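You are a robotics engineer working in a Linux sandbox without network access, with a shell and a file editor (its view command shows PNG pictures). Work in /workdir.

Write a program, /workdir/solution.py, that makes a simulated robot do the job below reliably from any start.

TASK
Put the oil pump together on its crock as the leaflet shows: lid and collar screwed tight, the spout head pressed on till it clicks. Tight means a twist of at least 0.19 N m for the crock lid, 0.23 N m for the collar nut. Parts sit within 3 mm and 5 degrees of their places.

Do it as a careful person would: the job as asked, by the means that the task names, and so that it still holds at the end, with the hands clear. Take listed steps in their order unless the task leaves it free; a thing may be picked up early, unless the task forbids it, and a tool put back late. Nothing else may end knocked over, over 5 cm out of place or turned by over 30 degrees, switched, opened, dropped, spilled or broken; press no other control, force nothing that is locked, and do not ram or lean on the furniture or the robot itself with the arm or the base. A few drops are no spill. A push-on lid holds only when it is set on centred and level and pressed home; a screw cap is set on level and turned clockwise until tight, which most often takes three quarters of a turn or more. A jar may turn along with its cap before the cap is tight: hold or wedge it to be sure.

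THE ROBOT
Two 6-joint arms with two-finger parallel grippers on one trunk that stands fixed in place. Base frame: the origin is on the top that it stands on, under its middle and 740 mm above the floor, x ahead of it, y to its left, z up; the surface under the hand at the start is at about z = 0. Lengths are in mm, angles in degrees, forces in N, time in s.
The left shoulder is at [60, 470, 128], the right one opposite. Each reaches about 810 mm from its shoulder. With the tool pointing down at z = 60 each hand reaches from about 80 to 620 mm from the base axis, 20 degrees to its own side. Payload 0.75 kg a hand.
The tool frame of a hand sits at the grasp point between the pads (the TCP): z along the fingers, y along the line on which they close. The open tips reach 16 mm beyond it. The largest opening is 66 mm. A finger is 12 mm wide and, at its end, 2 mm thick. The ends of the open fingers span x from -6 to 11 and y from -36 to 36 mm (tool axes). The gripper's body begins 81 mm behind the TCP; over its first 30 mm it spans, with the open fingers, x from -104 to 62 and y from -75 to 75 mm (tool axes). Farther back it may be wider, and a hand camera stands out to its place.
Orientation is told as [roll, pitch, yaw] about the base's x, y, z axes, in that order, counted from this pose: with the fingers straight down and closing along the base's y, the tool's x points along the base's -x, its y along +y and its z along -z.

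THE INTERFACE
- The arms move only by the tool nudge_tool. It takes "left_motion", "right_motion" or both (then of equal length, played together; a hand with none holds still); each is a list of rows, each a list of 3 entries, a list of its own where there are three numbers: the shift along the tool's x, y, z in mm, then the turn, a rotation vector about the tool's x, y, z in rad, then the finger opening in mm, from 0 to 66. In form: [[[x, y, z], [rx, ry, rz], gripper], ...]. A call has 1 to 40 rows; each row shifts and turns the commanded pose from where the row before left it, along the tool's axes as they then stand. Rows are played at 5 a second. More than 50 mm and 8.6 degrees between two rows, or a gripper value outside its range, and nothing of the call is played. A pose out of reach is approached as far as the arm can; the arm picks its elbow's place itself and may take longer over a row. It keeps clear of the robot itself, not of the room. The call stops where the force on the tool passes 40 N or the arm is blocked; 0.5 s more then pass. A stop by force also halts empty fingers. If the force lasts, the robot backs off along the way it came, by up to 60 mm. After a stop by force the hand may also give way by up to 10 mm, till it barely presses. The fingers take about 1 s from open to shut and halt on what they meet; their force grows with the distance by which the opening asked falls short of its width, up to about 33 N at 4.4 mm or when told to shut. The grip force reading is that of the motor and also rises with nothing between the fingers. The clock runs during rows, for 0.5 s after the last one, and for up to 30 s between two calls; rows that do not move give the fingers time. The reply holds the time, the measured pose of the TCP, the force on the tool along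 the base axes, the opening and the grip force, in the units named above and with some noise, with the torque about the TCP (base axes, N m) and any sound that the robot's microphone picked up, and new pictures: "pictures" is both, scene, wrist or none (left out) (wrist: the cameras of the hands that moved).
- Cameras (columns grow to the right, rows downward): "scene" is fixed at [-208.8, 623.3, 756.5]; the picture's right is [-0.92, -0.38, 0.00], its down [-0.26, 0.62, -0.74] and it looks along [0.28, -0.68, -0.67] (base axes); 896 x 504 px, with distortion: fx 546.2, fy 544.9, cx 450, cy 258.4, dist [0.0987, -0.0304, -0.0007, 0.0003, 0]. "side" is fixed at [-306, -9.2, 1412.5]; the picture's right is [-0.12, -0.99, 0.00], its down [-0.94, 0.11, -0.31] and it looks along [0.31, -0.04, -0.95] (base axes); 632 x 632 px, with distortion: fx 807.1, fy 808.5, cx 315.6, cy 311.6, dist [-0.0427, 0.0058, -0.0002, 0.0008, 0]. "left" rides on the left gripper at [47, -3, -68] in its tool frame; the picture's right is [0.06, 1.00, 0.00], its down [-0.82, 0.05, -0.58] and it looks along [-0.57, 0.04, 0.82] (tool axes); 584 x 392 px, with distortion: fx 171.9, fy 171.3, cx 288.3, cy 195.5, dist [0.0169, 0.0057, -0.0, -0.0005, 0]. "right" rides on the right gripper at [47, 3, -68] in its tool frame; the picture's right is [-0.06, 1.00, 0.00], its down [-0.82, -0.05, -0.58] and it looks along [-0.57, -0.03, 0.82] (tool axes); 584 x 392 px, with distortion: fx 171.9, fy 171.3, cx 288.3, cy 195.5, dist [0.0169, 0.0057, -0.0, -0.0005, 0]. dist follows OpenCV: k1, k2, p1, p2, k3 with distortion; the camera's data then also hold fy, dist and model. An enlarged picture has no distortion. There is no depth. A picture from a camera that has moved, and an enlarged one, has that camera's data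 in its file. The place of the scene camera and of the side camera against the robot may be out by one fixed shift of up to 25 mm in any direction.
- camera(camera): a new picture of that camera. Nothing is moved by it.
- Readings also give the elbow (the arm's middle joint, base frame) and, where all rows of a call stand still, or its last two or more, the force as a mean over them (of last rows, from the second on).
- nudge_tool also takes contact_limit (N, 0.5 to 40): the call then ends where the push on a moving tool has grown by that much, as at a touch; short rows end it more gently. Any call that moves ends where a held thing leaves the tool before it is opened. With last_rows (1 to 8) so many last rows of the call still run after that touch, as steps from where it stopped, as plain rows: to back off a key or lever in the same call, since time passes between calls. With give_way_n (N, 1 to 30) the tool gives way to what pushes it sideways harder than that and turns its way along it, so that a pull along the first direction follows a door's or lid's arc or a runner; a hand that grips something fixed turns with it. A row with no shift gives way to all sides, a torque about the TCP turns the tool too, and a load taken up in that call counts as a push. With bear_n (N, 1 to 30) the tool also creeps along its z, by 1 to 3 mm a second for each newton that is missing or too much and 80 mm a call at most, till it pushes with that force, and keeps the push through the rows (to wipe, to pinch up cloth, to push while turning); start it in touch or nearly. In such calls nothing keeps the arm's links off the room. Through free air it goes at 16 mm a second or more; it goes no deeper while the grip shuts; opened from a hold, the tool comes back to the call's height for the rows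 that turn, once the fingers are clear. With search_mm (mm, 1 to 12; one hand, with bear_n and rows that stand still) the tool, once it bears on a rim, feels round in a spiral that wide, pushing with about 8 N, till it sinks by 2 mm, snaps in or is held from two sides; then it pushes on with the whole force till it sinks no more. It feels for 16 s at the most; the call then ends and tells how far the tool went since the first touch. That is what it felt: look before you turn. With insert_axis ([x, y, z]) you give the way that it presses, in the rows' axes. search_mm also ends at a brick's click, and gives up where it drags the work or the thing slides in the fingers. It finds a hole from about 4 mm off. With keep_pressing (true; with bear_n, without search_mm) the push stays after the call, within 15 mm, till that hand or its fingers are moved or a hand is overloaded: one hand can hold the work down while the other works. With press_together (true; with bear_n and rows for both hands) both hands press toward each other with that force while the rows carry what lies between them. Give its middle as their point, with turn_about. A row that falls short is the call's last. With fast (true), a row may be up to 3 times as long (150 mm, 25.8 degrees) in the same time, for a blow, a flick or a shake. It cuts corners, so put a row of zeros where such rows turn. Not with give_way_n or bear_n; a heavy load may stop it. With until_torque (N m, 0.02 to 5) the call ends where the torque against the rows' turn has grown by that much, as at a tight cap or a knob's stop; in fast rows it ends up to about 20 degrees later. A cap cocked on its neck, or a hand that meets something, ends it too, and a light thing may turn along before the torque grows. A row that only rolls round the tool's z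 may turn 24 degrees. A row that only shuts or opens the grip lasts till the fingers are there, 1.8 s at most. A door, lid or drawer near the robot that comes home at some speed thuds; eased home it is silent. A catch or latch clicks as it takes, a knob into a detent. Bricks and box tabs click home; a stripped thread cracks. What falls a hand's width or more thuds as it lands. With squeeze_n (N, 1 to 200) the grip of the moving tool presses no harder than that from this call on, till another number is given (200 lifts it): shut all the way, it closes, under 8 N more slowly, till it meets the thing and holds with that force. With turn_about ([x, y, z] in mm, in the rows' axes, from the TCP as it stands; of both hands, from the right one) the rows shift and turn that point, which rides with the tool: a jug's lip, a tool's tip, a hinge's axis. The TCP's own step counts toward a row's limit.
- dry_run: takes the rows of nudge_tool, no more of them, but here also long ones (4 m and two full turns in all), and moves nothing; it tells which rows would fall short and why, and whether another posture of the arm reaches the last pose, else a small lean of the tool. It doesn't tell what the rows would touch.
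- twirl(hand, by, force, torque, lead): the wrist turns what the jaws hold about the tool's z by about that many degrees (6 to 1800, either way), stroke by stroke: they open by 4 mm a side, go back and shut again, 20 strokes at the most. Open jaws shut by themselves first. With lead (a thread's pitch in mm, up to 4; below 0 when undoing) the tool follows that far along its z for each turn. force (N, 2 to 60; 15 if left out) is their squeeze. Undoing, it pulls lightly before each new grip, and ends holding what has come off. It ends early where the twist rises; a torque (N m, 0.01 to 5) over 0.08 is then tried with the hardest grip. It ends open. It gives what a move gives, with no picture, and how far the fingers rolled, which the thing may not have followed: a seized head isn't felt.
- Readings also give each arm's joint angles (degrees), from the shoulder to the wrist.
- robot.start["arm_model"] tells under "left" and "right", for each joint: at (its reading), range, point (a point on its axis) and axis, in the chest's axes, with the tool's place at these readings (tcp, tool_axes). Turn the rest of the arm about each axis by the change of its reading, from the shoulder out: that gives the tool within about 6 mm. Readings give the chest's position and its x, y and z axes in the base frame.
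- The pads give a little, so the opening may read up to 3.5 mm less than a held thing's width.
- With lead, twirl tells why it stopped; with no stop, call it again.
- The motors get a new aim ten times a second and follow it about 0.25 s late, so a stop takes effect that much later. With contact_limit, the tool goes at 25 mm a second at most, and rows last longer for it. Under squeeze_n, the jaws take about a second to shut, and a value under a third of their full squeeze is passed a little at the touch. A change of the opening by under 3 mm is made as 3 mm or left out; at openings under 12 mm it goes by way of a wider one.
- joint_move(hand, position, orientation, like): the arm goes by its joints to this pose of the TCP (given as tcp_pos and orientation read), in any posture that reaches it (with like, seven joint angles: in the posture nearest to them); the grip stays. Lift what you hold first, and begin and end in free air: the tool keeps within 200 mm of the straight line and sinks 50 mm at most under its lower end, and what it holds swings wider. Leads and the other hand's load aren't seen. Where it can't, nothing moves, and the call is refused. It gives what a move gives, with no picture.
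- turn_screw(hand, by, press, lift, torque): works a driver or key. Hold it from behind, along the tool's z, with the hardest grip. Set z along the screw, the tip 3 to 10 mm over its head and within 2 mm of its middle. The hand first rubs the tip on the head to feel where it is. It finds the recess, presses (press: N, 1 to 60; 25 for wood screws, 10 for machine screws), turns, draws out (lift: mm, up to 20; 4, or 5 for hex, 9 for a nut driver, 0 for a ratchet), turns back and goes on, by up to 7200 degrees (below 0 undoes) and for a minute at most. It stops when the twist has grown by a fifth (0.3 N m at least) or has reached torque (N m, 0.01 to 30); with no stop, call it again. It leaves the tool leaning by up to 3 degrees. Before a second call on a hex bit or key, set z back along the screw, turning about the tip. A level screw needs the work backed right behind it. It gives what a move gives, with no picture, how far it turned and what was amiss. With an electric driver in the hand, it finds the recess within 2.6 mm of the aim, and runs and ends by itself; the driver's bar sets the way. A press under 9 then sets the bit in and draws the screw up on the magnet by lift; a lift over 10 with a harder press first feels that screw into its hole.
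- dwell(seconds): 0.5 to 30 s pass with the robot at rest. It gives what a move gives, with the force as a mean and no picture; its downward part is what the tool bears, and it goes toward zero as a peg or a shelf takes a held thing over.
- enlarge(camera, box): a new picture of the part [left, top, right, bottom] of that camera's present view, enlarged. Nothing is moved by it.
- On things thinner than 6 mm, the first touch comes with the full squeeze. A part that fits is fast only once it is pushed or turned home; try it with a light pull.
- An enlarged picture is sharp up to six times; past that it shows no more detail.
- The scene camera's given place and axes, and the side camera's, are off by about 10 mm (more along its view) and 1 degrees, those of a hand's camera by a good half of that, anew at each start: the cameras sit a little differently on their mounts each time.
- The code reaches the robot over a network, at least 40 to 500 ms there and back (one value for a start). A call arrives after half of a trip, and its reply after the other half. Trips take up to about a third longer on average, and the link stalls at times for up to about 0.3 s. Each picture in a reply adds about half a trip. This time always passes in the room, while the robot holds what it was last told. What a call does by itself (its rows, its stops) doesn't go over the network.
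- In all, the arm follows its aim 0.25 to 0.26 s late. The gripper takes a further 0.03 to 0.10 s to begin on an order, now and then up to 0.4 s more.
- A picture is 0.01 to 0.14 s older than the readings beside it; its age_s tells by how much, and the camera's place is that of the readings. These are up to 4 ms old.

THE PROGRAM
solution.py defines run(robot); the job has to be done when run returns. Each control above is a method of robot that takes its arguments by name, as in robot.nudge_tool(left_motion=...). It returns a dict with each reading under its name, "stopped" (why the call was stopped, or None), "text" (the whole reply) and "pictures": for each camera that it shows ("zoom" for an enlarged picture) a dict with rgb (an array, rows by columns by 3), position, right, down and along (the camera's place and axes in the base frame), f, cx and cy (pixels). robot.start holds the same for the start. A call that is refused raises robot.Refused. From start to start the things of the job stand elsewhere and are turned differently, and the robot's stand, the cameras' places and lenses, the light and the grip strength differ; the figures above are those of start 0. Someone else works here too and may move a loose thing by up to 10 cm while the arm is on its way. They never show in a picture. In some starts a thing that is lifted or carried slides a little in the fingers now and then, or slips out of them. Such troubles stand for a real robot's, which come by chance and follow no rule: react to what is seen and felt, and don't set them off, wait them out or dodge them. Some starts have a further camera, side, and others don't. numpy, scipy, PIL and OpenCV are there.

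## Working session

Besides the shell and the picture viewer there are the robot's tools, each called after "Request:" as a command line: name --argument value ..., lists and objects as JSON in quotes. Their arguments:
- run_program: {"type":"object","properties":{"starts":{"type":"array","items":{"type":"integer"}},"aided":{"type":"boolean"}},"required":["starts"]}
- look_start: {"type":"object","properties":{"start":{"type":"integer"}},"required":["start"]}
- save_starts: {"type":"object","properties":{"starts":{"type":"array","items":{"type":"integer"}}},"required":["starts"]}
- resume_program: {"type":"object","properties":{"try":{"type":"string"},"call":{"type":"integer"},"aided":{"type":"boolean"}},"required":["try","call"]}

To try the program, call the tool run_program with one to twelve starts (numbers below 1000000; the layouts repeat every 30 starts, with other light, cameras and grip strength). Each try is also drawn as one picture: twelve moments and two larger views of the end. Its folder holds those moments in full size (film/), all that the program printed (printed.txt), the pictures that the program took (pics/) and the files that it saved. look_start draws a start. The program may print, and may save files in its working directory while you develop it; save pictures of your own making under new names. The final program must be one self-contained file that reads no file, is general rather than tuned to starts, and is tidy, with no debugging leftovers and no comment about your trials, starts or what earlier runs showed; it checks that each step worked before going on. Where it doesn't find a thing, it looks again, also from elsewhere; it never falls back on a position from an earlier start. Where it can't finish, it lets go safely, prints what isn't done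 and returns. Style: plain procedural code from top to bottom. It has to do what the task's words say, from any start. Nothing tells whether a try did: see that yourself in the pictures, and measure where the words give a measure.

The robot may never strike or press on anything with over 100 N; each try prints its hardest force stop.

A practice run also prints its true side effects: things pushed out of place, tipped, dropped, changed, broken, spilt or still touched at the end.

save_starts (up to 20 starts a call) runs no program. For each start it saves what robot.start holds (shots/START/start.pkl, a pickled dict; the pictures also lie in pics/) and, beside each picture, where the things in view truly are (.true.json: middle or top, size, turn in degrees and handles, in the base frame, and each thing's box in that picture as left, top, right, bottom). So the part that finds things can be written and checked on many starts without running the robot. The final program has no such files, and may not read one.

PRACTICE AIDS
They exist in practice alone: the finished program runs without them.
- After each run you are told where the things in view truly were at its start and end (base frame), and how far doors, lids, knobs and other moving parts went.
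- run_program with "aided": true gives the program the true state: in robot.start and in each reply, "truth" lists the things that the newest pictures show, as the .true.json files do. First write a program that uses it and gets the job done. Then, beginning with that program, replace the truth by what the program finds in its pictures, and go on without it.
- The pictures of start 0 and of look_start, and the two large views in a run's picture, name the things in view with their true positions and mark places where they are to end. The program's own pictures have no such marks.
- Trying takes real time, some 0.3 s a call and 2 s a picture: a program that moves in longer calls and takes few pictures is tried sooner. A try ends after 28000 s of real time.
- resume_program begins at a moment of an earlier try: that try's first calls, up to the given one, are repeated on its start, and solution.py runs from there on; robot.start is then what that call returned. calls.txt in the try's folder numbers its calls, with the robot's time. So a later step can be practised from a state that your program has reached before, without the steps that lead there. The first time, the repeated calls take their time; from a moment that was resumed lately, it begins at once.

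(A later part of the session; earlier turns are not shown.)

```bash
cd /workdir && cat dev.py full.py res.py t20.py ed.py; cat pl.py
```

```text
import sys,pickle,time,os,traceback
sys.path.insert(0,'/workdir')
import lib
from lib import *
from mont import mont
np.set_printoptions(suppress=True,linewidth=220,precision=1,legacy='1.25')
NAMES={'crock lid':'lid','collar nut':'collar','spout head':'spout','pump barrel':'barrel','valve ball':'ball','pump spring':'spring','piston rod':'rod','stoneware crock':'crock','blue drying board':'blue','green drying board':'green'}
LOG=open('trace.txt','w') if '/runs/' in os.getcwd() else sys.stdout
N=[0]; SPY=[True]; Q=[False]; BEST={}
def log(*a): print('[%d]'%N[0],*a,file=LOG,flush=True)
def short(r): return ' | '.join(l for l in r['text'].split('\n') if not l.startswith(('left_','right_','chest','clock','truth','left joints allow','right joints allow')))[:400]
class Spy:
    def __init__(s,robot):
        s.robot=robot; s.start=robot.start; s.Refused=robot.Refused; s.T={}; s.eat(robot.start); s.scene=(robot.start.get('pictures') or {}).get('scene'); s.seen=set()
    def eat(s,r):
        for t in r.get('truth',[]) or []: s.T[NAMES.get(t['name'],t['name'])]=t
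    def __getattr__(s,n):
        f=getattr(s.robot,n)
        def g(**k):
            r=f(**k); N[0]+=1; s.eat(r); s.last=r
            if n=='nudge_tool':
                t=short(r)
                if r['stopped'] or any(x in t for x in('heard','short','reach','clear')): log('   !!',r['stopped'],t)
            return r
        return g
def keep(world,name):
    spy=world['robot']; pickle.dump(({k:v for k,v in world.items() if k!='robot'},spy.T,spy.scene,N[0]),open(name+'.pkl','wb')); log('KEPT',name)
def again(robot,path):
    w,T,scene,N[0]=pickle.load(open(path,'rb')); w.setdefault('clicked',False); spy=Spy(robot); spy.T={**T,**spy.T}; spy.scene=scene; w['robot']=spy
    if 'left_tcp_pos' in robot.start:
        for a in w['arms'].values(): note_readings(a,robot.start)
    return w
def draw(v,items,gamma=.7):
    im=(255*(v['rgb']/255)**gamma).astype(np.uint8)[...,::-1].copy()
    for n,pose in items:
        A=inverse(eye_pose(v))@pose; eye=inverse(A)[:3,3]
        P=outline(SHAPES[n],eye,max(.5,7*np.linalg.norm(eye)/v['focal'][0]))[0]; L=carry(A,P)
        for u in project(v,L[L[:,2]>10]):
            if np.abs(u).max()<5000: cv2.circle(im,tuple(np.round(u*16).astype(int)),12,(255,0,255),-1,cv2.LINE_AA,4)
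    return im
def peek(w,at,z=4):
    spy=w['robot']; v=make_view(spy.scene); u=project(v,carry(inverse(v['given']),np.array(at,float))); W,H=896/z,504/z
    x,y=np.clip(u[0]-W/2,0,896-W),np.clip(u[1]-H/2,0,504-H)
    r=spy.enlarge(camera='scene',box=[int(x),int(y),int(x+W),int(y+H)]); os.makedirs('s',exist_ok=True); cv2.imwrite('s/%04d.jpg'%N[0],r['pictures']['zoom']['rgb'][...,::-1])
def tr(w,*names):
    for n in names:
        t=w['robot'].T.get(n)
        if t: log('  truth',n,t['centre'],'yaw',t['yaw'],'tilt',t['tilt'],t['foot_top_z'],{k:v for k,v in t.items() if k not in('name','centre','yaw','tilt','foot_top_z','size','box')})
def hook(name):
    def deco(f):
        old=getattr(lib,name); new=lambda *a,**k:f(old,*a,**k); setattr(lib,name,new); globals()[name]=new
    return deco
def hooks():
    os.makedirs('s',exist_ok=True); os.makedirs('views',exist_ok=True); PL=open('plays.pkl','wb')
    @hook('look')
    def _(old,w,arm,box):
        v=old(w,arm,box); v['n']=N[0]; v['items']={}
        pickle.dump((dict(v,rgb=None,maps={}),v['rgb'],dict(w['things']),list(w['stack'])),open('views/%04d.pkl'%N[0],'wb')); return v
    @hook('refit')
    def _(old,views,parts,about,dev,reaches,hiders=()):
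        c,s=old(views,parts,about,dev,reaches,hiders)
        if len(views)==1:
            v=views[0]; key=(v['n'],parts[-1][0],len(parts))
            if s<BEST.get(key,0):
                if not Q[0]: log('  (fit)',key[1],step_of(inverse(about)@c@about),'%.2f'%s)
                return c,s
            BEST[key]=s; v['items'].update({n:c@p for n,p in parts}); im=draw(v,v['items'].items()); cv2.putText(im,str(v['n']),(4,16),0,.5,(0,0,255),1); cv2.imwrite('s/%04d.jpg'%v['n'],im)
            log('  fit','+'.join(n for n,p in parts),step_of(inverse(about)@c@about),'%.2f'%s,'at',(c@parts[-1][1])[:3,3])
        return c,s
    @hook('fit_resting')
    def _(old,w,views,name,pose,reaches):
        s,p=old(w,views,name,pose,reaches)
        if len(views)<=3: log('  score',name,len(views),'%.2f'%s,p[:3,3],'tilt %.0f'%angle(p[:3,2],UP),'sunk %.1f'%(sunk(w,name,p) if name!='leaflet' else 0))
        return s,p
    @hook('fit_coil')
    def _(old,w,v,near):
        s,p=old(w,v,near); log('  coil %.2f'%s,centre_of('spring',p),'tilt %.0f yaw %.0f'%(angle(p[:3,2],UP),bearing(p[:3,2])))
        if s>.6: cv2.imwrite('s/%04dc.jpg'%v['n'],draw(v,[('spring',p)]))
        return s,p
    @hook('plan_grasp')
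    def _(old,w,arm,name,d):
        t=time.process_time(); o=old(w,arm,name,d)
        if o is None: log('plan',name,arm['name'],'NONE'); return o
        log('plan',name,arm['name'],'price %.1f'%o['price'],o['route'],'depth %.0f'%carry(o['held'],o['height']*UP)[2],'lean %.0f'%angle(o['held'][:3,2],-UP),'tilt %.0f'%angle(o['tool'][:3,2],-UP),o['height'],o['opening'],reading_for(arm,o['tool']),'%.1fs'%(time.process_time()-t)); return o
    J=[]
    @hook('jog')
    def _(old,w,arm,change):
        r=old(w,arm,change); J.append((true_tool(arm),arm['force'].copy())); return r
    @hook('settle')
    def _(old,w,arm,goal,held,across,along):
        J.clear(); m=miss(arm,goal,held)
        try: old(w,arm,goal,held,across,along)
        finally: log('  settle',len(J),m[3:],'->',miss(arm,goal,held))
    @hook('glide')
    def _(old,w,arm,begin,end,held,stride):
        J.clear(); ok=old(w,arm,begin,end,held,stride); way=end[:3,3]-begin[:3,3]; n=max(1,int(np.ceil(np.linalg.norm(way)/stride))); lag=[];lat=[]
        for k,(T,F) in enumerate(J[:n]):
            d=begin[:3,3]+way*(k+1)/n-(T@held)[:3,3]; lag.append(d@unit(way)); lat.append(np.linalg.norm(d-lag[-1]*unit(way)))
        log('  glide',ok,'%.0f->%.0f now %.1f'%(begin[2,3],end[2,3],(true_tool(arm)@held)[2,3]),'lag',np.array(lag),'lat %.1f'%max(lat),'Fz',[int(F[2]) for T,F in J]); return ok
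    @hook('set_grip')
    def _(old,w,arm,opening,*a):
        old(w,arm,opening,*a); log('  grip',opening,'->',arm['width'],w['robot'].last[arm['name']+'_grasp_force'])
    @hook('screw')
    def _(old,w,arm,deg,**k):
        j=arm['joints'][5]; t,s=old(w,arm,deg,**k); log('  screw %.1f did %.1f twist %.2f'%(deg,j-arm['joints'][5],t),true_tool(arm)[:3,3],'F',arm['force'],'Tq',np.round(w['robot'].last[arm['name']+'_torque'],2).tolist())
        if SPY[0] and 'truth' in w['robot'].last:
            w['robot'].eat(w['robot'].robot.camera(camera=arm['name'])); N[0]+=1; T=w['robot'].T; log('     yaws',*['%s %s'%(n,T[n]['yaw']) for n in('crock','lid','collar') if n in T],T['crock']['centre'][:2])
        return t,s
    @hook('mount')
    def _(old,w,name):
        keep(w,'w_%s_%d'%(name,N[0])); log('=====',name)
        try: old(w,name)
        except Exception as e: log('  EXC',repr(e)); raise
        finally: tr(w,name,'crock')
    @hook('is_on_stack')
    def _(old,w,arm,name):
        Q[0]=name=='spout'; r=old(w,arm,name); Q[0]=False; log('  on_stack',name,r,off_seat(w,name)); tr(w,name); return r
    @hook('sign_in_barrel')
    def _(old,w,arm,name):
        r=old(w,arm,name); log('  bore %s %.2f'%(name,r)); return r
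    @hook('lift_off')
    def _(old,w,arm,h):
        z=true_tool(arm)[2,3]; old(w,arm,h); log('  lift_off',h,'from %.1f by %.1f'%(z,true_tool(arm)[2,3]-z))
    @hook('share_found')
    def _(old,s):
        r=old(s)
        if len(s)>30: log('  calibration support %.2f'%r)
        return r
    @hook('play')
    def _(old,w,rows,**k):
        b={h:(w['arms'][h]['joints'].copy(),w['arms'][h]['read'].copy(),w['arms'][h]['lag'].copy()) for h in rows}
        r=old(w,rows,**k)
        pickle.dump((N[0],rows,k,b,{h:(w['arms'][h]['joints'].copy(),w['arms'][h]['read'].copy(),w['arms'][h]['force'].copy()) for h in rows},r['stopped']),PL); PL.flush()
        if 'bear_n' in k and not any(any(x[1]) for x in list(rows.values())[0]):
            a=w['arms'][list(rows)[0]]; log('  bear',k['bear_n'],true_tool(a)[:3,3],a['force'],w['clicked'])
        return r
    @hook('new_world')
    def _(old,robot):
        w=old(robot); w['robot']=Spy(robot); return w
import sys; sys.path.insert(0,'/workdir')
import dev, lib
from dev import *
def run(robot):
    hooks()
    try: lib.run(robot)
    except Exception: log(traceback.format_exc()); print(traceback.format_exc()[-900:])
import sys
# usage: python res.py STEPS run/w_file ...   (STEPS: how many steps to go on for)
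open('/workdir/solution.py','w').write('''import sys; sys.path.insert(0,'/workdir')
import dev, lib
from dev import *
FILES=%r
def run(robot):
    def gap(f):
        w=pickle.load(open('/workdir/runs/'+f+'.pkl','rb'))[0]
        return sum(np.linalg.norm(a['read'][:3,3]+a['bias']-robot.start[h+'_tcp_pos']) for h,a in w['arms'].items())
    f=min(FILES,key=gap); print(f,'%%.1f'%%gap(f)); hooks(); w=again(robot,'/workdir/runs/'+f+'.pkl')
    names=list(lib.STEPS); names=names[names.index(f.split('_')[-2]):][:%d]
    try:
        for n in names:
            if not lib.persist(w,lib.mount,n): print('FAILED',n); break
        lib.persist(w,lib.retire)
    except Exception: log(traceback.format_exc()); print(traceback.format_exc()[-900:])
'''%(sys.argv[2:],int(sys.argv[1])))
from bore import *
import re
part=sys.argv[1]
for run in sys.argv[2:]:
    run=run.replace('runs/',''); ns=[]
    for l in open(f'runs/{run}/trace.txt'):
        m=re.match(r'\[(\d+)\]   fit %s .* at \[(.*)\]'%part,l)
        if m and float(m[2].split()[2])>100 and int(m[1]) not in ns: ns.append(int(m[1]))
    H=None
    for n in ns[:3]:
        v,rgb,things,stack=load(f'runs/{run}/views/{n:04d}.pkl'); arm=v['arm']
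        if not arm['load']: continue
        tool=true_tool(arm,v['joints']); out=[]
        if H is None: H=arm['load']['held']
        P=tool@H; A=frame(carry(P,44*UP),pointing(P[:3,2],np.cross(tool[:3,1],P[:3,2])))
        def rep(c,sup):
            Q=inverse(A)@c@P; ax=Q[:3,2]; foot=Q[:3,3]
            return 'x%+.1f y%+.1f z%+.1f sw%+.1f %.2f'%(foot[0],foot[1],foot[2]+44,np.degrees(ax[0]),sup)
        out.append(rep(*refit([v],[(part,P)],tool,[1,4,2,2,.5,2],[6,4,3,2,1,.5])))
        out.append(rep(*refit([v],[(part,P)],A,[1,4,.01,.01,.5,2],[6,4,3,2,1,.5])))
        out.append(rep(*refit([v],[(part,P)],A,[1,4,.01,.01,.5,2],[3,2,1,.5])))
        out.append(rep(*refit([v],[(part,P)],A,[1,4,.01,.01,.5,.01],[3,2,1,.5])))
        print('%-12s'%run,n,' | '.join(out))
import glob
def sub(old,new,count=1):
    hits=[f for f in sorted(glob.glob('/workdir/src/*.py')) if old in open(f).read()]
    assert len(hits)==1,(len(hits),old[:70])
    s=open(hits[0]).read(); assert s.count(old)==count,(s.count(old),old[:70])
    open(hits[0],'w').write(s.replace(old,new))
from dev import *
run,a,b=sys.argv[1],int(sys.argv[2]),int(sys.argv[3]); f=open(f'runs/{run}/plays.pkl','rb')
while True:
    try: n,rows,k,before,after,st=pickle.load(f)
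    except EOFError: break
    if a<=n<=b:
        for h in rows: print(n,h,len(rows[h]),k,'row0',np.array(rows[h][0][0]),np.degrees(rows[h][0][1]),'| J',after[h][0],'P',after[h][1][:3,3],'F',after[h][2],st)
```

```bash
cd /workdir && ls runs | tail -30; for r in runs/034_start*; do echo "== $r"; cat $r/printed.txt | tail -20; done
```

```text
032_start0
032_start1
032_start10
032_start12
032_start14
032_start16
032_start17
032_start2
032_start4
032_start7
032_start8
032_start9
033_start0
033_start10
033_start11
033_start12
033_start14
033_start18
033_start2
033_start9
034_start13
034_start14
034_start15
034_start17
034_start19
034_start35
034_start36
034_start4
034_start5
034_start6
== runs/034_start13
The pump is put together.
== runs/034_start14
Mishap: the lid slipped out of the fingers.
The pump is put together.
== runs/034_start15
The pump is put together.
== runs/034_start17
The pump is put together.
== runs/034_start19
Mishap: the lid is no longer where it was.
The spout caught on its way in; aiming again.
The spout caught on its way in; aiming again.
The pump is put together.
== runs/034_start35
Mishap: something sticks out of the barrel.
Mishap: something sticks out of the barrel.
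Mishap: something sticks out of the barrel.
Mishap: something sticks out of the barrel.
Mishap: something sticks out of the barrel.
Mishap: something sticks out of the barrel.
Not done: spring, rod, collar, spout.
== runs/034_start36
Mishap: the collar slipped out of the fingers.
The spout caught on its way in; aiming again.
The pump is put together.
== runs/034_start4
Mishap: the spring has moved.
The pump is put together.
== runs/034_start5
Mishap: the spring did not stay where it was put.
Mishap: something is in the way of the fingers at the spring.
Mishap: something is in the way of the fingers at the spring.
Mishap: something is in the way of the fingers at the spring.
Mishap: something is in the way of the fingers at the spring.
Mishap: something is in the way of the fingers at the spring.
Not done: spring, rod, collar, spout.
== runs/034_start6
The pump is put together.
```

```bash
cd /workdir && cp -r src src_bak5 && sed -n '/===== spout/,$p' runs/034_start19/trace.txt | grep -v "(fit)" | cut -c1-220 | tail -52; for r in runs/03[34]_start*; do echo $r; sed -n '/===== spout/,$p' $r/trace.txt | grep -A2 "glide" | grep -E "glide .* 20[0-9]->|bear" | head -4 | cut -c1-200; done
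```

```text
[568]   score spout 1 1.24 [244.6 312.4   7.8] tilt 0 sunk 0.3
[568]   score spout 1 1.25 [244.7 312.6   7.8] tilt 0 sunk 0.3
[568]   score spout 1 0.82 [244.4 312.2  43.3] tilt 172 sunk -0.2
[568]   score spout 1 0.97 [244.4 312.4  42.7] tilt 166 sunk 1.6
[570]   settle 2 [ -2.7  -1.5 -18.3] -> [ 0.3  0.2  0.   0.4  0.7 -1.1]
[576]   glide True 76->44 now 43.4 lag [ 0.   1.3 -1.5  0.5  0.3 -0.8] lat 1.3 Fz [5, 4, 6, 5, 5, 5]
[579]   glide True 44->36 now 37.0 lag [-1.2  0.8  0.8] lat 1.7 Fz [2, 4, 5]
[580]   settle 1 [ 0.  -1.1 -0.8] -> [ 0.5  0.1 -0.4 -0.2 -1.1 -0.7]
[581]   grip 0 -> 42.2 32.2
[585]   glide True 37->61 now 60.8 lag [1.8 0.  0.5 0.2] lat 2.9 Fz [-8, -7, -8, -7]
[590]   settle 4 [-1.3  1.1 16.2] -> [-0.5 -0.2  0.  -0.7  0.9 -3. ]
[591]   fit spout [ 0.2 -0.   0.2  1.1  0.1 -0.2] 0.79 at [216.3   4.3 212.9]
[591]   fit crock+lid+barrel+rod+collar [-0.   0.   0.   0.2  2.4 -0.4] 0.82 at [193.3 -17.1 131.6]
[591]   fit rod [ 0.2  0.8 -0.  -0.1 -0.3  1. ] 0.66 at [193.8 -17.5 106. ]
[598]   settle 7 [-22.8 -21.4   4.7] -> [ 0.3  0.1 -0.  -0.2  0.8 -0.2]
[599]   fit spout [ 0.1 -0.2  0.2 -0.1 -0.   0. ] 0.81 at [193.4 -17.6 207.7]
[602]   settle 3 [-0.3  0.7 -0.3] -> [-0.3 -0.3 -0.  -0.3  0.2 -2.4]
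[609]   glide False 208->193 now 197.7 lag [-0.7  2.   2.6 -0.   2.   3.5] lat 1.8 Fz [9, 9, -4, 8, 10, 12, 2]
[613]   glide True 227->245 now 247.2 lag [ 3.  -0.1  3.1 -2. ] lat 1.3 Fz [-7, -10, -4, -8]
[614]   settle 0 [-0.5  1.8  0.8] -> [-1.1 -0.2  0.1 -0.5  1.8  0.8]
[615]   fit spout [-0.2  0.3 -0.1  0.1 -0.  -0. ] 0.79 at [215.5   6.9 216.7]
[615]   fit crock+lid+barrel+rod+collar [-0.   0.  -0.  -0.  -0.1 -0.2] 0.89 at [193.3 -17.2 131.4]
[615]   fit rod [-0.2  0.  -0.   0.1 -0.4  0.6] 0.69 at [193.8 -17.2 106.4]
[621]   settle 6 [-21.8 -24.6   8.6] -> [ 0.1 -0.1  0.1  0.6 -0.4 -0.4]
[622]   fit spout [ 0.2 -0.2  0.2 -0.1  0.   0.1] 0.82 at [192.7 -16.4 207.8]
[623]   settle 1 [ 0.4 -0.5 -0.5] -> [ 0.1  0.1 -0.1  0.2  0.5  0. ]
[630]   glide False 208->193 now 198.3 lag [-0.9  1.6 -2.3 -0.4  1.7  3.5] lat 1.2 Fz [7, -1, 9, 10, 11, 13, -7]
[634]   glide True 227->245 now 244.1 lag [ 4.3  0.6 -2.   1.3] lat 1.7 Fz [-3, -9, -11, -10]
[636]   settle 1 [-1.   3.5  0.1] -> [-1.1 -0.4 -0.  -0.1  1.4  0.3]
[637]   fit spout [-0.2  0.4 -0.1  0.  -0.  -0. ] 0.80 at [214.9   7.7 216.4]
[637]   fit crock+lid+barrel+rod+collar [-0.   0.  -0.  -0.2  0.1 -0.2] 0.88 at [193.1 -17.1 131.1]
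[637]   fit rod [-0.3 -0.1 -0.   0.  -0.3  0.7] 0.68 at [193.5 -16.8 106.9]
[641]   settle 4 [-21.5 -25.    8.3] -> [ 0.4 -0.1  0.2  0.1 -0.4 -3. ]
[642]   fit spout [ 0.2 -0.2  0.2 -0.  -0.   0. ] 0.83 at [193.4 -17.  205.5]
[643]   settle 1 [-0.1 -0.4 -3. ] -> [ 0.5  0.3  0.  -0.3 -0.3 -1.2]
[650]   glide False 208->193 now 194.6 lag [0.7 0.7 2.2 2.9 0.1 2.3] lat 1.2 Fz [2, 5, 5, 5, 13, 14, 1]
[651]   bear 8 [196.5 -15.4 220. ] [-4.6 15.7  2.8] False
[652]    !! None heard: snap
[652]   bear 11 [196.6 -16.2 215.8] [ 0.9 -2.1 16.8] True
[653]   bear 1 [196.5 -15.8 215.7] [-0.4 -2.7 15.4] True
[654]   grip 66 -> 65.9 0.2
[655]   lift_off 35 from 215.2 by 22.7
[657]   fit crock+lid+barrel+rod+collar [-0.  -0.   0.   0.2 -1.6  5.4] 0.48 at [193.6 -18.4 136.4]
[657]   fit crock+lid+barrel+rod+collar+spout [-0.1  0.   0.  -0.2 -1.8  1.7] 0.75 at [193.3 -18.5 186.6]
[657]   fit spout [ 0.3  0.2  2.6 -0.1 -0.4 -0.3] 0.79 at [193.4 -18.3 186.6]
[657]   fit spout [ 0.3  0.2  2.6 -0.1 -0.4 -0.3] 0.79 at [193.4 -18.3 186.6]
[657]   fit spout [ 0.2  0.1  2.6 -0.1 -0.4 -4.4] 0.80 at [193.4 -18.3 186.5]
[657]   fit crock+lid+barrel+rod+collar [ 0.  -0.   0.  -0.1 -0.4  0.4] 0.74 at [193.2 -18.9 132.4]
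[657]   on_stack spout True [-0.3 -0.2 -0.1  0.2  0.8 -0.6]
[657]   truth spout [157.0, -19.0, 202.0] yaw -92.0 tilt 0 [185.0, 218.0] {}
[657]   truth spout [157.0, -19.0, 202.0] yaw -92.0 tilt 0 [185.0, 218.0] {}
[657]   truth crock [187.0, -20.0, 54.0] yaw -97.0 tilt 0 [0.0, 108.0] {}
runs/033_start0
[585]   glide True 208->193 now 195.3 lag [-0.4 -0.1  0.8  1.7  0.6  2.4] lat 2.7 Fz [4, 4, 5, 4, 5, 7]
[587]   bear 8 [192.9 -20.2 218.3] [ 1.4 -7.4 11.4] False
[588]   bear 11 [192.7 -20.2 218.1] [ 0.7 -4.5 15.6] False
runs/033_start10
[542]   glide True 209->194 now 197.7 lag [ 3.5  1.8 -2.4 -0.4  2.   3.6] lat 1.2 Fz [0, 4, 7, 8, 9, 6]
[544]   bear 8 [197.  -20.5 218.7] [  2.  -10.1  19. ] False
[545]   bear 11 [196.9 -20.4 218.6] [ 1.5 -3.3 15.5] False
runs/033_start11
[598]   bear 8 [197.8 -15.9 219.8] [ 1.3 -6.3 10.7] False
[599]   bear 11 [197.7 -16.  219. ] [  3.8 -13.7  19.4] False
runs/033_start12
[549]   glide True 209->194 now 197.3 lag [-0.7 -4.6  4.3 -0.6  1.5  3.2] lat 1.4 Fz [-4, 7, 4, 3, 3, 10]
[551]   bear 8 [198.2 -16.7 221.2] [  4.  -17.1  13.8] False
[552]   bear 11 [198.2 -16.3 219.9] [  2.9 -13.   16.7] False
runs/033_start14
runs/033_start18
[559]   glide True 209->194 now 198.4 lag [-3.3 -1.3 -1.4  0.3  1.6  3.9] lat 1.1 Fz [8, 8, 8, 9, 4, -6]
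[561]   bear 8 [189.8 -16.5 221.4] [  4.9 -15.4  14.3] False
[562]   bear 11 [189.9 -16.4 220.7] [  4.5 -14.2  17.9] False
runs/033_start2
[623]   glide True 207->192 now 195.3 lag [ 4.2 -1.3  1.3  1.3  2.   3.1] lat 1.2 Fz [5, 5, -5, 6, -5, 8]
[625]   bear 8 [193.  -21.7 217.2] [  6.  -13.8  15.8] False
[626]   bear 11 [192.9 -21.5 217. ] [ 4.1 -9.9 16.6] False
runs/033_start9
[552]   bear 8 [186.4 -18.4 220.1] [-1.   3.8  8.1] False
runs/034_start13
[593]   bear 8 [199.  -16.8 219.7] [  4.6 -12.   18. ] False
[594]   bear 11 [199.  -16.7 219.6] [ 1.6 -4.7 13.4] False
runs/034_start14
[624]   glide True 209->194 now 197.0 lag [ 1.2  1.2  1.  -1.9  0.5  2.5] lat 2.1 Fz [5, 5, 7, 13, 12, 11]
[627]   bear 8 [200.1 -15.1 219.9] [  4.2 -18.   15.8] False
[628]   bear 11 [199.8 -14.7 219.2] [  5.6 -15.   18.8] False
runs/034_start15
[588]   glide True 209->194 now 197.1 lag [-1.   1.7  2.1 -0.5  1.5  2.7] lat 1.5 Fz [3, 3, 4, 3, 6, 8]
[590]   bear 8 [195.  -13.6 220.7] [ 3.4 -1.9 12.7] False
[591]   bear 11 [195.2 -14.1 220.2] [ 2.2 -2.4 13.7] False
runs/034_start17
[558]   glide True 209->194 now 195.7 lag [-0.4  0.1  1.5  3.6 -0.2  1.9] lat 1.3 Fz [-11, -6, 7, 1, 12, 12]
[561]   bear 8 [191.9 -18.6 220.5] [ 1.4 -4.7 10. ] False
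[562]   bear 11 [192.  -17.9 219.5] [  3.1 -13.9  22. ] False
runs/034_start19
[609]   glide False 208->193 now 197.7 lag [-0.7  2.   2.6 -0.   2.   3.5] lat 1.8 Fz [9, 9, -4, 8, 10, 12, 2]
[630]   glide False 208->193 now 198.3 lag [-0.9  1.6 -2.3 -0.4  1.7  3.5] lat 1.2 Fz [7, -1, 9, 10, 11, 13, -7]
[650]   glide False 208->193 now 194.6 lag [0.7 0.7 2.2 2.9 0.1 2.3] lat 1.2 Fz [2, 5, 5, 5, 13, 14, 1]
[651]   bear 8 [196.5 -15.4 220. ] [-4.6 15.7  2.8] False
runs/034_start35
runs/034_start36
[682]   bear 8 [192.1 -20.1 220.9] [ 1.9 -5.2 10.7] False
[683]   bear 11 [192.1 -19.7 220. ] [  2.4 -11.2  18.5] False
runs/034_start4
[577]   bear 8 [183.3 -19.9 218.9] [-1.2  1.8  9.2] False
[578]   bear 11 [183.4 -19.8 218.2] [ 0.2 -2.9 16.6] False
runs/034_start5
runs/034_start6
[573]   glide True 208->193 now 196.1 lag [ 1.  -1.  -0.7 -0.6  0.9  2.9] lat 0.8 Fz [0, 6, 6, 7, 8, 5]
[575]   bear 8 [191.8 -21.  217.6] [ 1.2 -5.9 12.3] False
[576]   bear 11 [191.6 -20.3 217.3] [  2.  -10.4  17.3] False
```

```bash
cd /workdir && grep -n "\[5[0-5][0-9]\]" runs/034_start36/trace.txt | grep -v "(fit)" | cut -c1-260 | tail -30; python pl.py 034_start36 518 545 | cut -c1-250
```

```text
420:[500]   glide True 32->56 now 55.5 lag [ 1.5  0.3 -0.4  0.4] lat 2.7 Fz [-7, -7, -7, -7]
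421:[502]   settle 1 [ 0.1  2.2 17.1] -> [-0.5  0.7  0.1  0.8  1.7  1.3]
422:[503]   fit collar [-0.4 -0.1 -0.  -0.5 -0.2  0. ] 0.79 at [159.  -16.4 219.2]
423:[503]   fit crock+lid+barrel+rod [-0.  -0.   0.  -0.6  0.8  0.2] 0.78 at [195.  -20.6 108.1]
424:[503]   fit rod [ 0.  -0.4  0.   1.  -0.4 -0.3] 0.77 at [194.  -20.2 107.9]
425:[508]   settle 5 [ 14.6 -32.2   9.4] -> [ 0.3  0.   0.   0.   0.8 -0.6]
426:[509]   fit collar [ 0.1  0.1  0.  -0.1  0.1 -0. ] 0.81 at [195.1 -20.6 209.3]
427:[516]   settle 7 [ 0.1  0.8 -0.6] -> [ 0.1  0.   0.   0.8  0.2 -1.7]
428:[530]   glide True 210->175 now 177.1 lag [-0.2 -1.6 -0.2 -3.6 -2.1  0.5 -0.1  0.  -0.4  2.3  1.9 -4.2 -1.5  2.2] lat 1.1 Fz [6, 4, 6, 7, 6, 7, 6, 6, 0, 3, 5, 6, -1, 6]
429:[541]    !! stopped in row 2 (left hand): the force on the tool passed its limit at 40 N (the readings are from after the stop); the commanded pose is now the measured one stops so far: 1, the hardest at 40 N | stopped in row 2 (left hand): the force on th
430:[542]   glide False 175->139 now 142.3 lag [ 0.   0.1 -0.6  2.6  1.9  2.7 -4.7 -1.7 -0.5 -0.6  0.2  3.2] lat 2.1 Fz [5, 5, 1, -5, -2, 5, 4, 1, 3, 4, 1, 4]
431:[543]   grip 66.0 -> 66.0 0.1
432:[548]   glide True 164->194 now 193.4 lag [-1.4  1.3  1.2 -3.2  0.6] lat 0.9 Fz [-5, -5, -5, -6, -6]
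433:[550]   fit crock+lid+barrel+rod [-0.  -0.  -0.   1.9  1.6  0.1] 0.57 at [194.8 -19.2 108. ]
434:[550]   fit crock+lid+barrel+rod+collar [-0.  -0.  -0.   1.8  1.4 -0.1] 0.72 at [195.7 -19.8 135. ]
435:[550]   fit crock+lid+barrel+rod+collar [-0.  -0.   0.   1.6  1.4 -1. ] 0.75 at [195.5 -19.7 142.1]
436:[550]   fit collar [ 0.  -0.4  0.   0.8 -0.7  8.8] 0.81 at [194.8 -19.1 142.9]
438:[550]   fit collar [-0.  -0.4  0.   0.7 -0.7  4.7] 0.82 at [194.8 -19.1 142.9]
439:[550]   fit collar [-0.  -0.4  0.   0.7 -0.7  4.7] 0.82 at [194.8 -19.1 142.9]
440:[550]   fit collar [-0.  -0.4  0.   0.7 -0.7  0.7] 0.82 at [194.8 -19.1 142.9]
441:[550]   fit collar [ 0.  -0.4  0.   0.8 -0.7  0.7] 0.82 at [194.8 -19.1 142.9]
444:[550]   fit crock+lid+barrel+rod [-0.  -0.  -0.   0.3 -0.   0.9] 0.78 at [194.7 -19.3 107.7]
445:[550]   on_stack collar True [-0.   0.4  0.  -1.   0.8  7.9]
446:[550]   truth collar [188.0, -19.0, 150.0] yaw 175.0 tilt 0 [139.0, 161.0] {}
447:[552]   settle 1 [ 0.6  1.2 -8.6] -> [ 0.   0.2  0.   0.3  0.7 -1.1]
518 left 2 {} row0 [ 0.3 -0.5  2.3] [ 0.1 -0.1  0. ] | J [  75.2   35.8   37.4   -1.4  109.2 -118. ] P [192.8 -14.7 223. ] F [  3.  -12.5   4.2] None
519 left 2 {} row0 [-0.2 -0.2  0.9] [-0.1  0.1  0. ] | J [  75.2   35.9   37.5   -1.3  109.2 -118. ] P [192.9 -14.7 221.9] F [  3.9 -18.6   6.7] None
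520 left 2 {} row0 [-0.2 -0.1  2.3] [-0.   0.1  0. ] | J [  75.1   35.8   38.9   -1.3  108.3 -118. ] P [193.  -14.8 216.1] F [  6.7 -23.7   7.2] None
521 left 2 {} row0 [-0.2 -0.4 -1. ] [-0.4  0.3  0. ] | J [  75.1   35.4   39.9   -1.3  107.6 -118. ] P [193.  -14.4 215.1] F [  6.6 -24.9   6.6] None
522 left 2 {} row0 [-0.1  0.   0.5] [-0.3  0.2  0. ] | J [  75.1   34.9   40.6   -1.3  106.8 -118. ] P [193.1 -15.1 215.1] F [  5.9 -25.8   7.7] None
523 left 2 {} row0 [-0.2 -0.6  3. ] [0.2 0.  0. ] | J [  75.1   34.1   42.7   -1.3  105.5 -118.1] P [193.  -13.6 212. ] F [  6.9 -25.    6.7] None
524 left 2 {} row0 [0.1 0.7 2.4] [-0.   0.  -0.1] | J [  75.1   34.1   43.2   -1.3  104.9 -118.1] P [193.1 -14.5 209.6] F [  6.  -24.4   6.9] None
525 left 2 {} row0 [-0.1 -0.2  2.5] [0.1 0.  0. ] | J [  75.2   33.7   44.5   -1.4  104.2 -118.1] P [192.9 -13.3 206.7] F [  2.4 -10.1  -0.9] None
526 left 2 {} row0 [0.4 1.1 3.3] [-0. -0.  0.] | J [  75.1   33.7   44.4   -1.5  104.2 -118.1] P [193.3 -13.3 206.9] F [  3.2 -12.3   3. ] None
527 left 2 {} row0 [-0.1  0.9  3.9] [-0.1 -0.1  0. ] | J [  75.1   33.6   45.    -1.5  103.4 -118.1] P [193.6 -14.6 204. ] F [  4.6 -18.6   5.8] None
528 left 2 {} row0 [-0.6 -0.2  4.4] [ 0.2 -0.2  0. ] | J [  75.2   33.5   46.9   -1.5  102.2 -118.1] P [193.3 -14.  195.4] F [  6.1 -23.7   6.2] None
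529 left 2 {} row0 [-0.3  0.1 -1.7] [-0.4  0.1 -0.1] | J [  75.2   33.5   46.9   -1.4  102.2 -118.1] P [192.9 -13.8 195.6] F [  2.4 -10.9  -1.4] None
530 left 2 {} row0 [0.1 0.4 1. ] [-0.3  0.1 -0. ] | J [  75.2   33.1   47.4   -1.1  101.5 -118. ] P [192.1 -14.7 196.7] F [  5.9 -24.    6.4] None
531 left 2 {} row0 [ 1.  -0.7  5.1] [ 0.4  0.2 -0. ] | J [  75.2   33.    48.5   -1.3  100.7 -118. ] P [192.7 -14.8 191.6] F [  6.5 -23.3   5. ] None
532 left 2 {} row0 [ 0.1 -0.5  3. ] [0.1 0.  0. ] | J [  75.1   32.7   49.6   -1.2   99.8 -118.2] P [193.  -14.3 188.7] F [  5.5 -22.1   5.8] None
533 left 2 {} row0 [-0.3  0.4  4.2] [ 0.3 -0.  -0. ] | J [  75.1   32.4   50.8   -1.3   99.  -118.1] P [192.9 -13.6 185. ] F [  4.  -15.6   1.5] None
534 left 2 {} row0 [ 0.8  1.6 10.2] [ 0.8 -0.3 -0.1] | J [  75.1   32.4   50.8   -1.4   99.  -117.7] P [193.1 -13.1 185.2] F [-2.9 10.1 -5. ] None
535 left 2 {} row0 [0.4 1.3 5.5] [-0.  -0.   0.5] | J [  75.1   32.8   50.8   -1.4   98.6 -118. ] P [193.6 -14.9 181.6] F [-1.4  9.4 -2. ] None
536 left 2 {} row0 [-0.8 -1.4 -2.9] [-0.7  0.3 -0. ] | J [  75.2   32.8   51.3   -1.4   97.8 -118.4] P [193.6 -16.2 179.4] F [  3.1 -13.2   5.2] None
537 left 2 {} row0 [-0.8 -1.6  5.7] [ 0.4 -0.2 -0.5] | J [  75.1   32.8   53.3   -1.4   96.7 -117.9] P [193.4 -13.9 169.1] F [  5.6 -17.9   4. ] None
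538 left 2 {} row0 [ 0.1  0.3 -1.7] [-0.5  0.3  0.3] | J [  75.1   32.8   53.3   -1.4   96.6 -117.9] P [193.5 -14.4 169.1] F [  5.  -16.4   1.9] None
539 left 2 {} row0 [-0.1  0.1  1.3] [-0.3  0.1  0.2] | J [  75.2   32.7   53.8   -1.4   96.  -118.3] P [193.6 -15.  167.3] F [  6.1 -21.7   3.6] None
540 left 2 {} row0 [-0.4 -0.4  2.5] [-0.1 -0.  -0.4] | J [  75.1   32.1   55.4   -1.4   94.9 -117.9] P [193.1 -13.3 164.2] F [  6.2 -21.8   4.5] None
541 left 2 {} row0 [ 0.8  1.9 10.2] [ 0.6 -0.3  0.4] | J [  75.1   31.9   56.1   -1.3   94.1 -117.5] P [193.2 -13.9 161.9] F [ 1.8 -4.3  1.9] stopped in row 2 (left hand): the force on the tool passed its limit at 40 N (the readings are from after th
542 left 2 {} row0 [-0.5 -1.3 -8. ] [-0.8  0.3 -0.6] | J [  75.1   31.7   56.4   -1.3   93.8 -117.5] P [193.3 -13.6 161.9] F [  6.  -21.3   4.1] None
543 left 3 {'squeeze_n': 200} row0 [0. 0. 0.] [0. 0. 0.] | J [  75.1   31.8   56.2   -1.1   94.1 -117.5] P [192.1 -13.2 162.4] F [-0.2  0.1 -4.6] None
544 left 2 {} row0 [ 0.3  0.  -7.4] [-0.3  0.2 -0. ] | J [  75.1   31.7   54.8   -1.1   95.2 -117.6] P [192.4 -13.8 169.8] F [-1.   4.1 -5.7] None
545 left 2 {} row0 [-0.1 -0.6 -3.4] [ 0.3 -0.  -0.1] | J [  75.1   31.7   54.3   -1.2   95.8 -117.6] P [192.7 -13.1 173.1] F [-1.   3.  -5.5] None
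```

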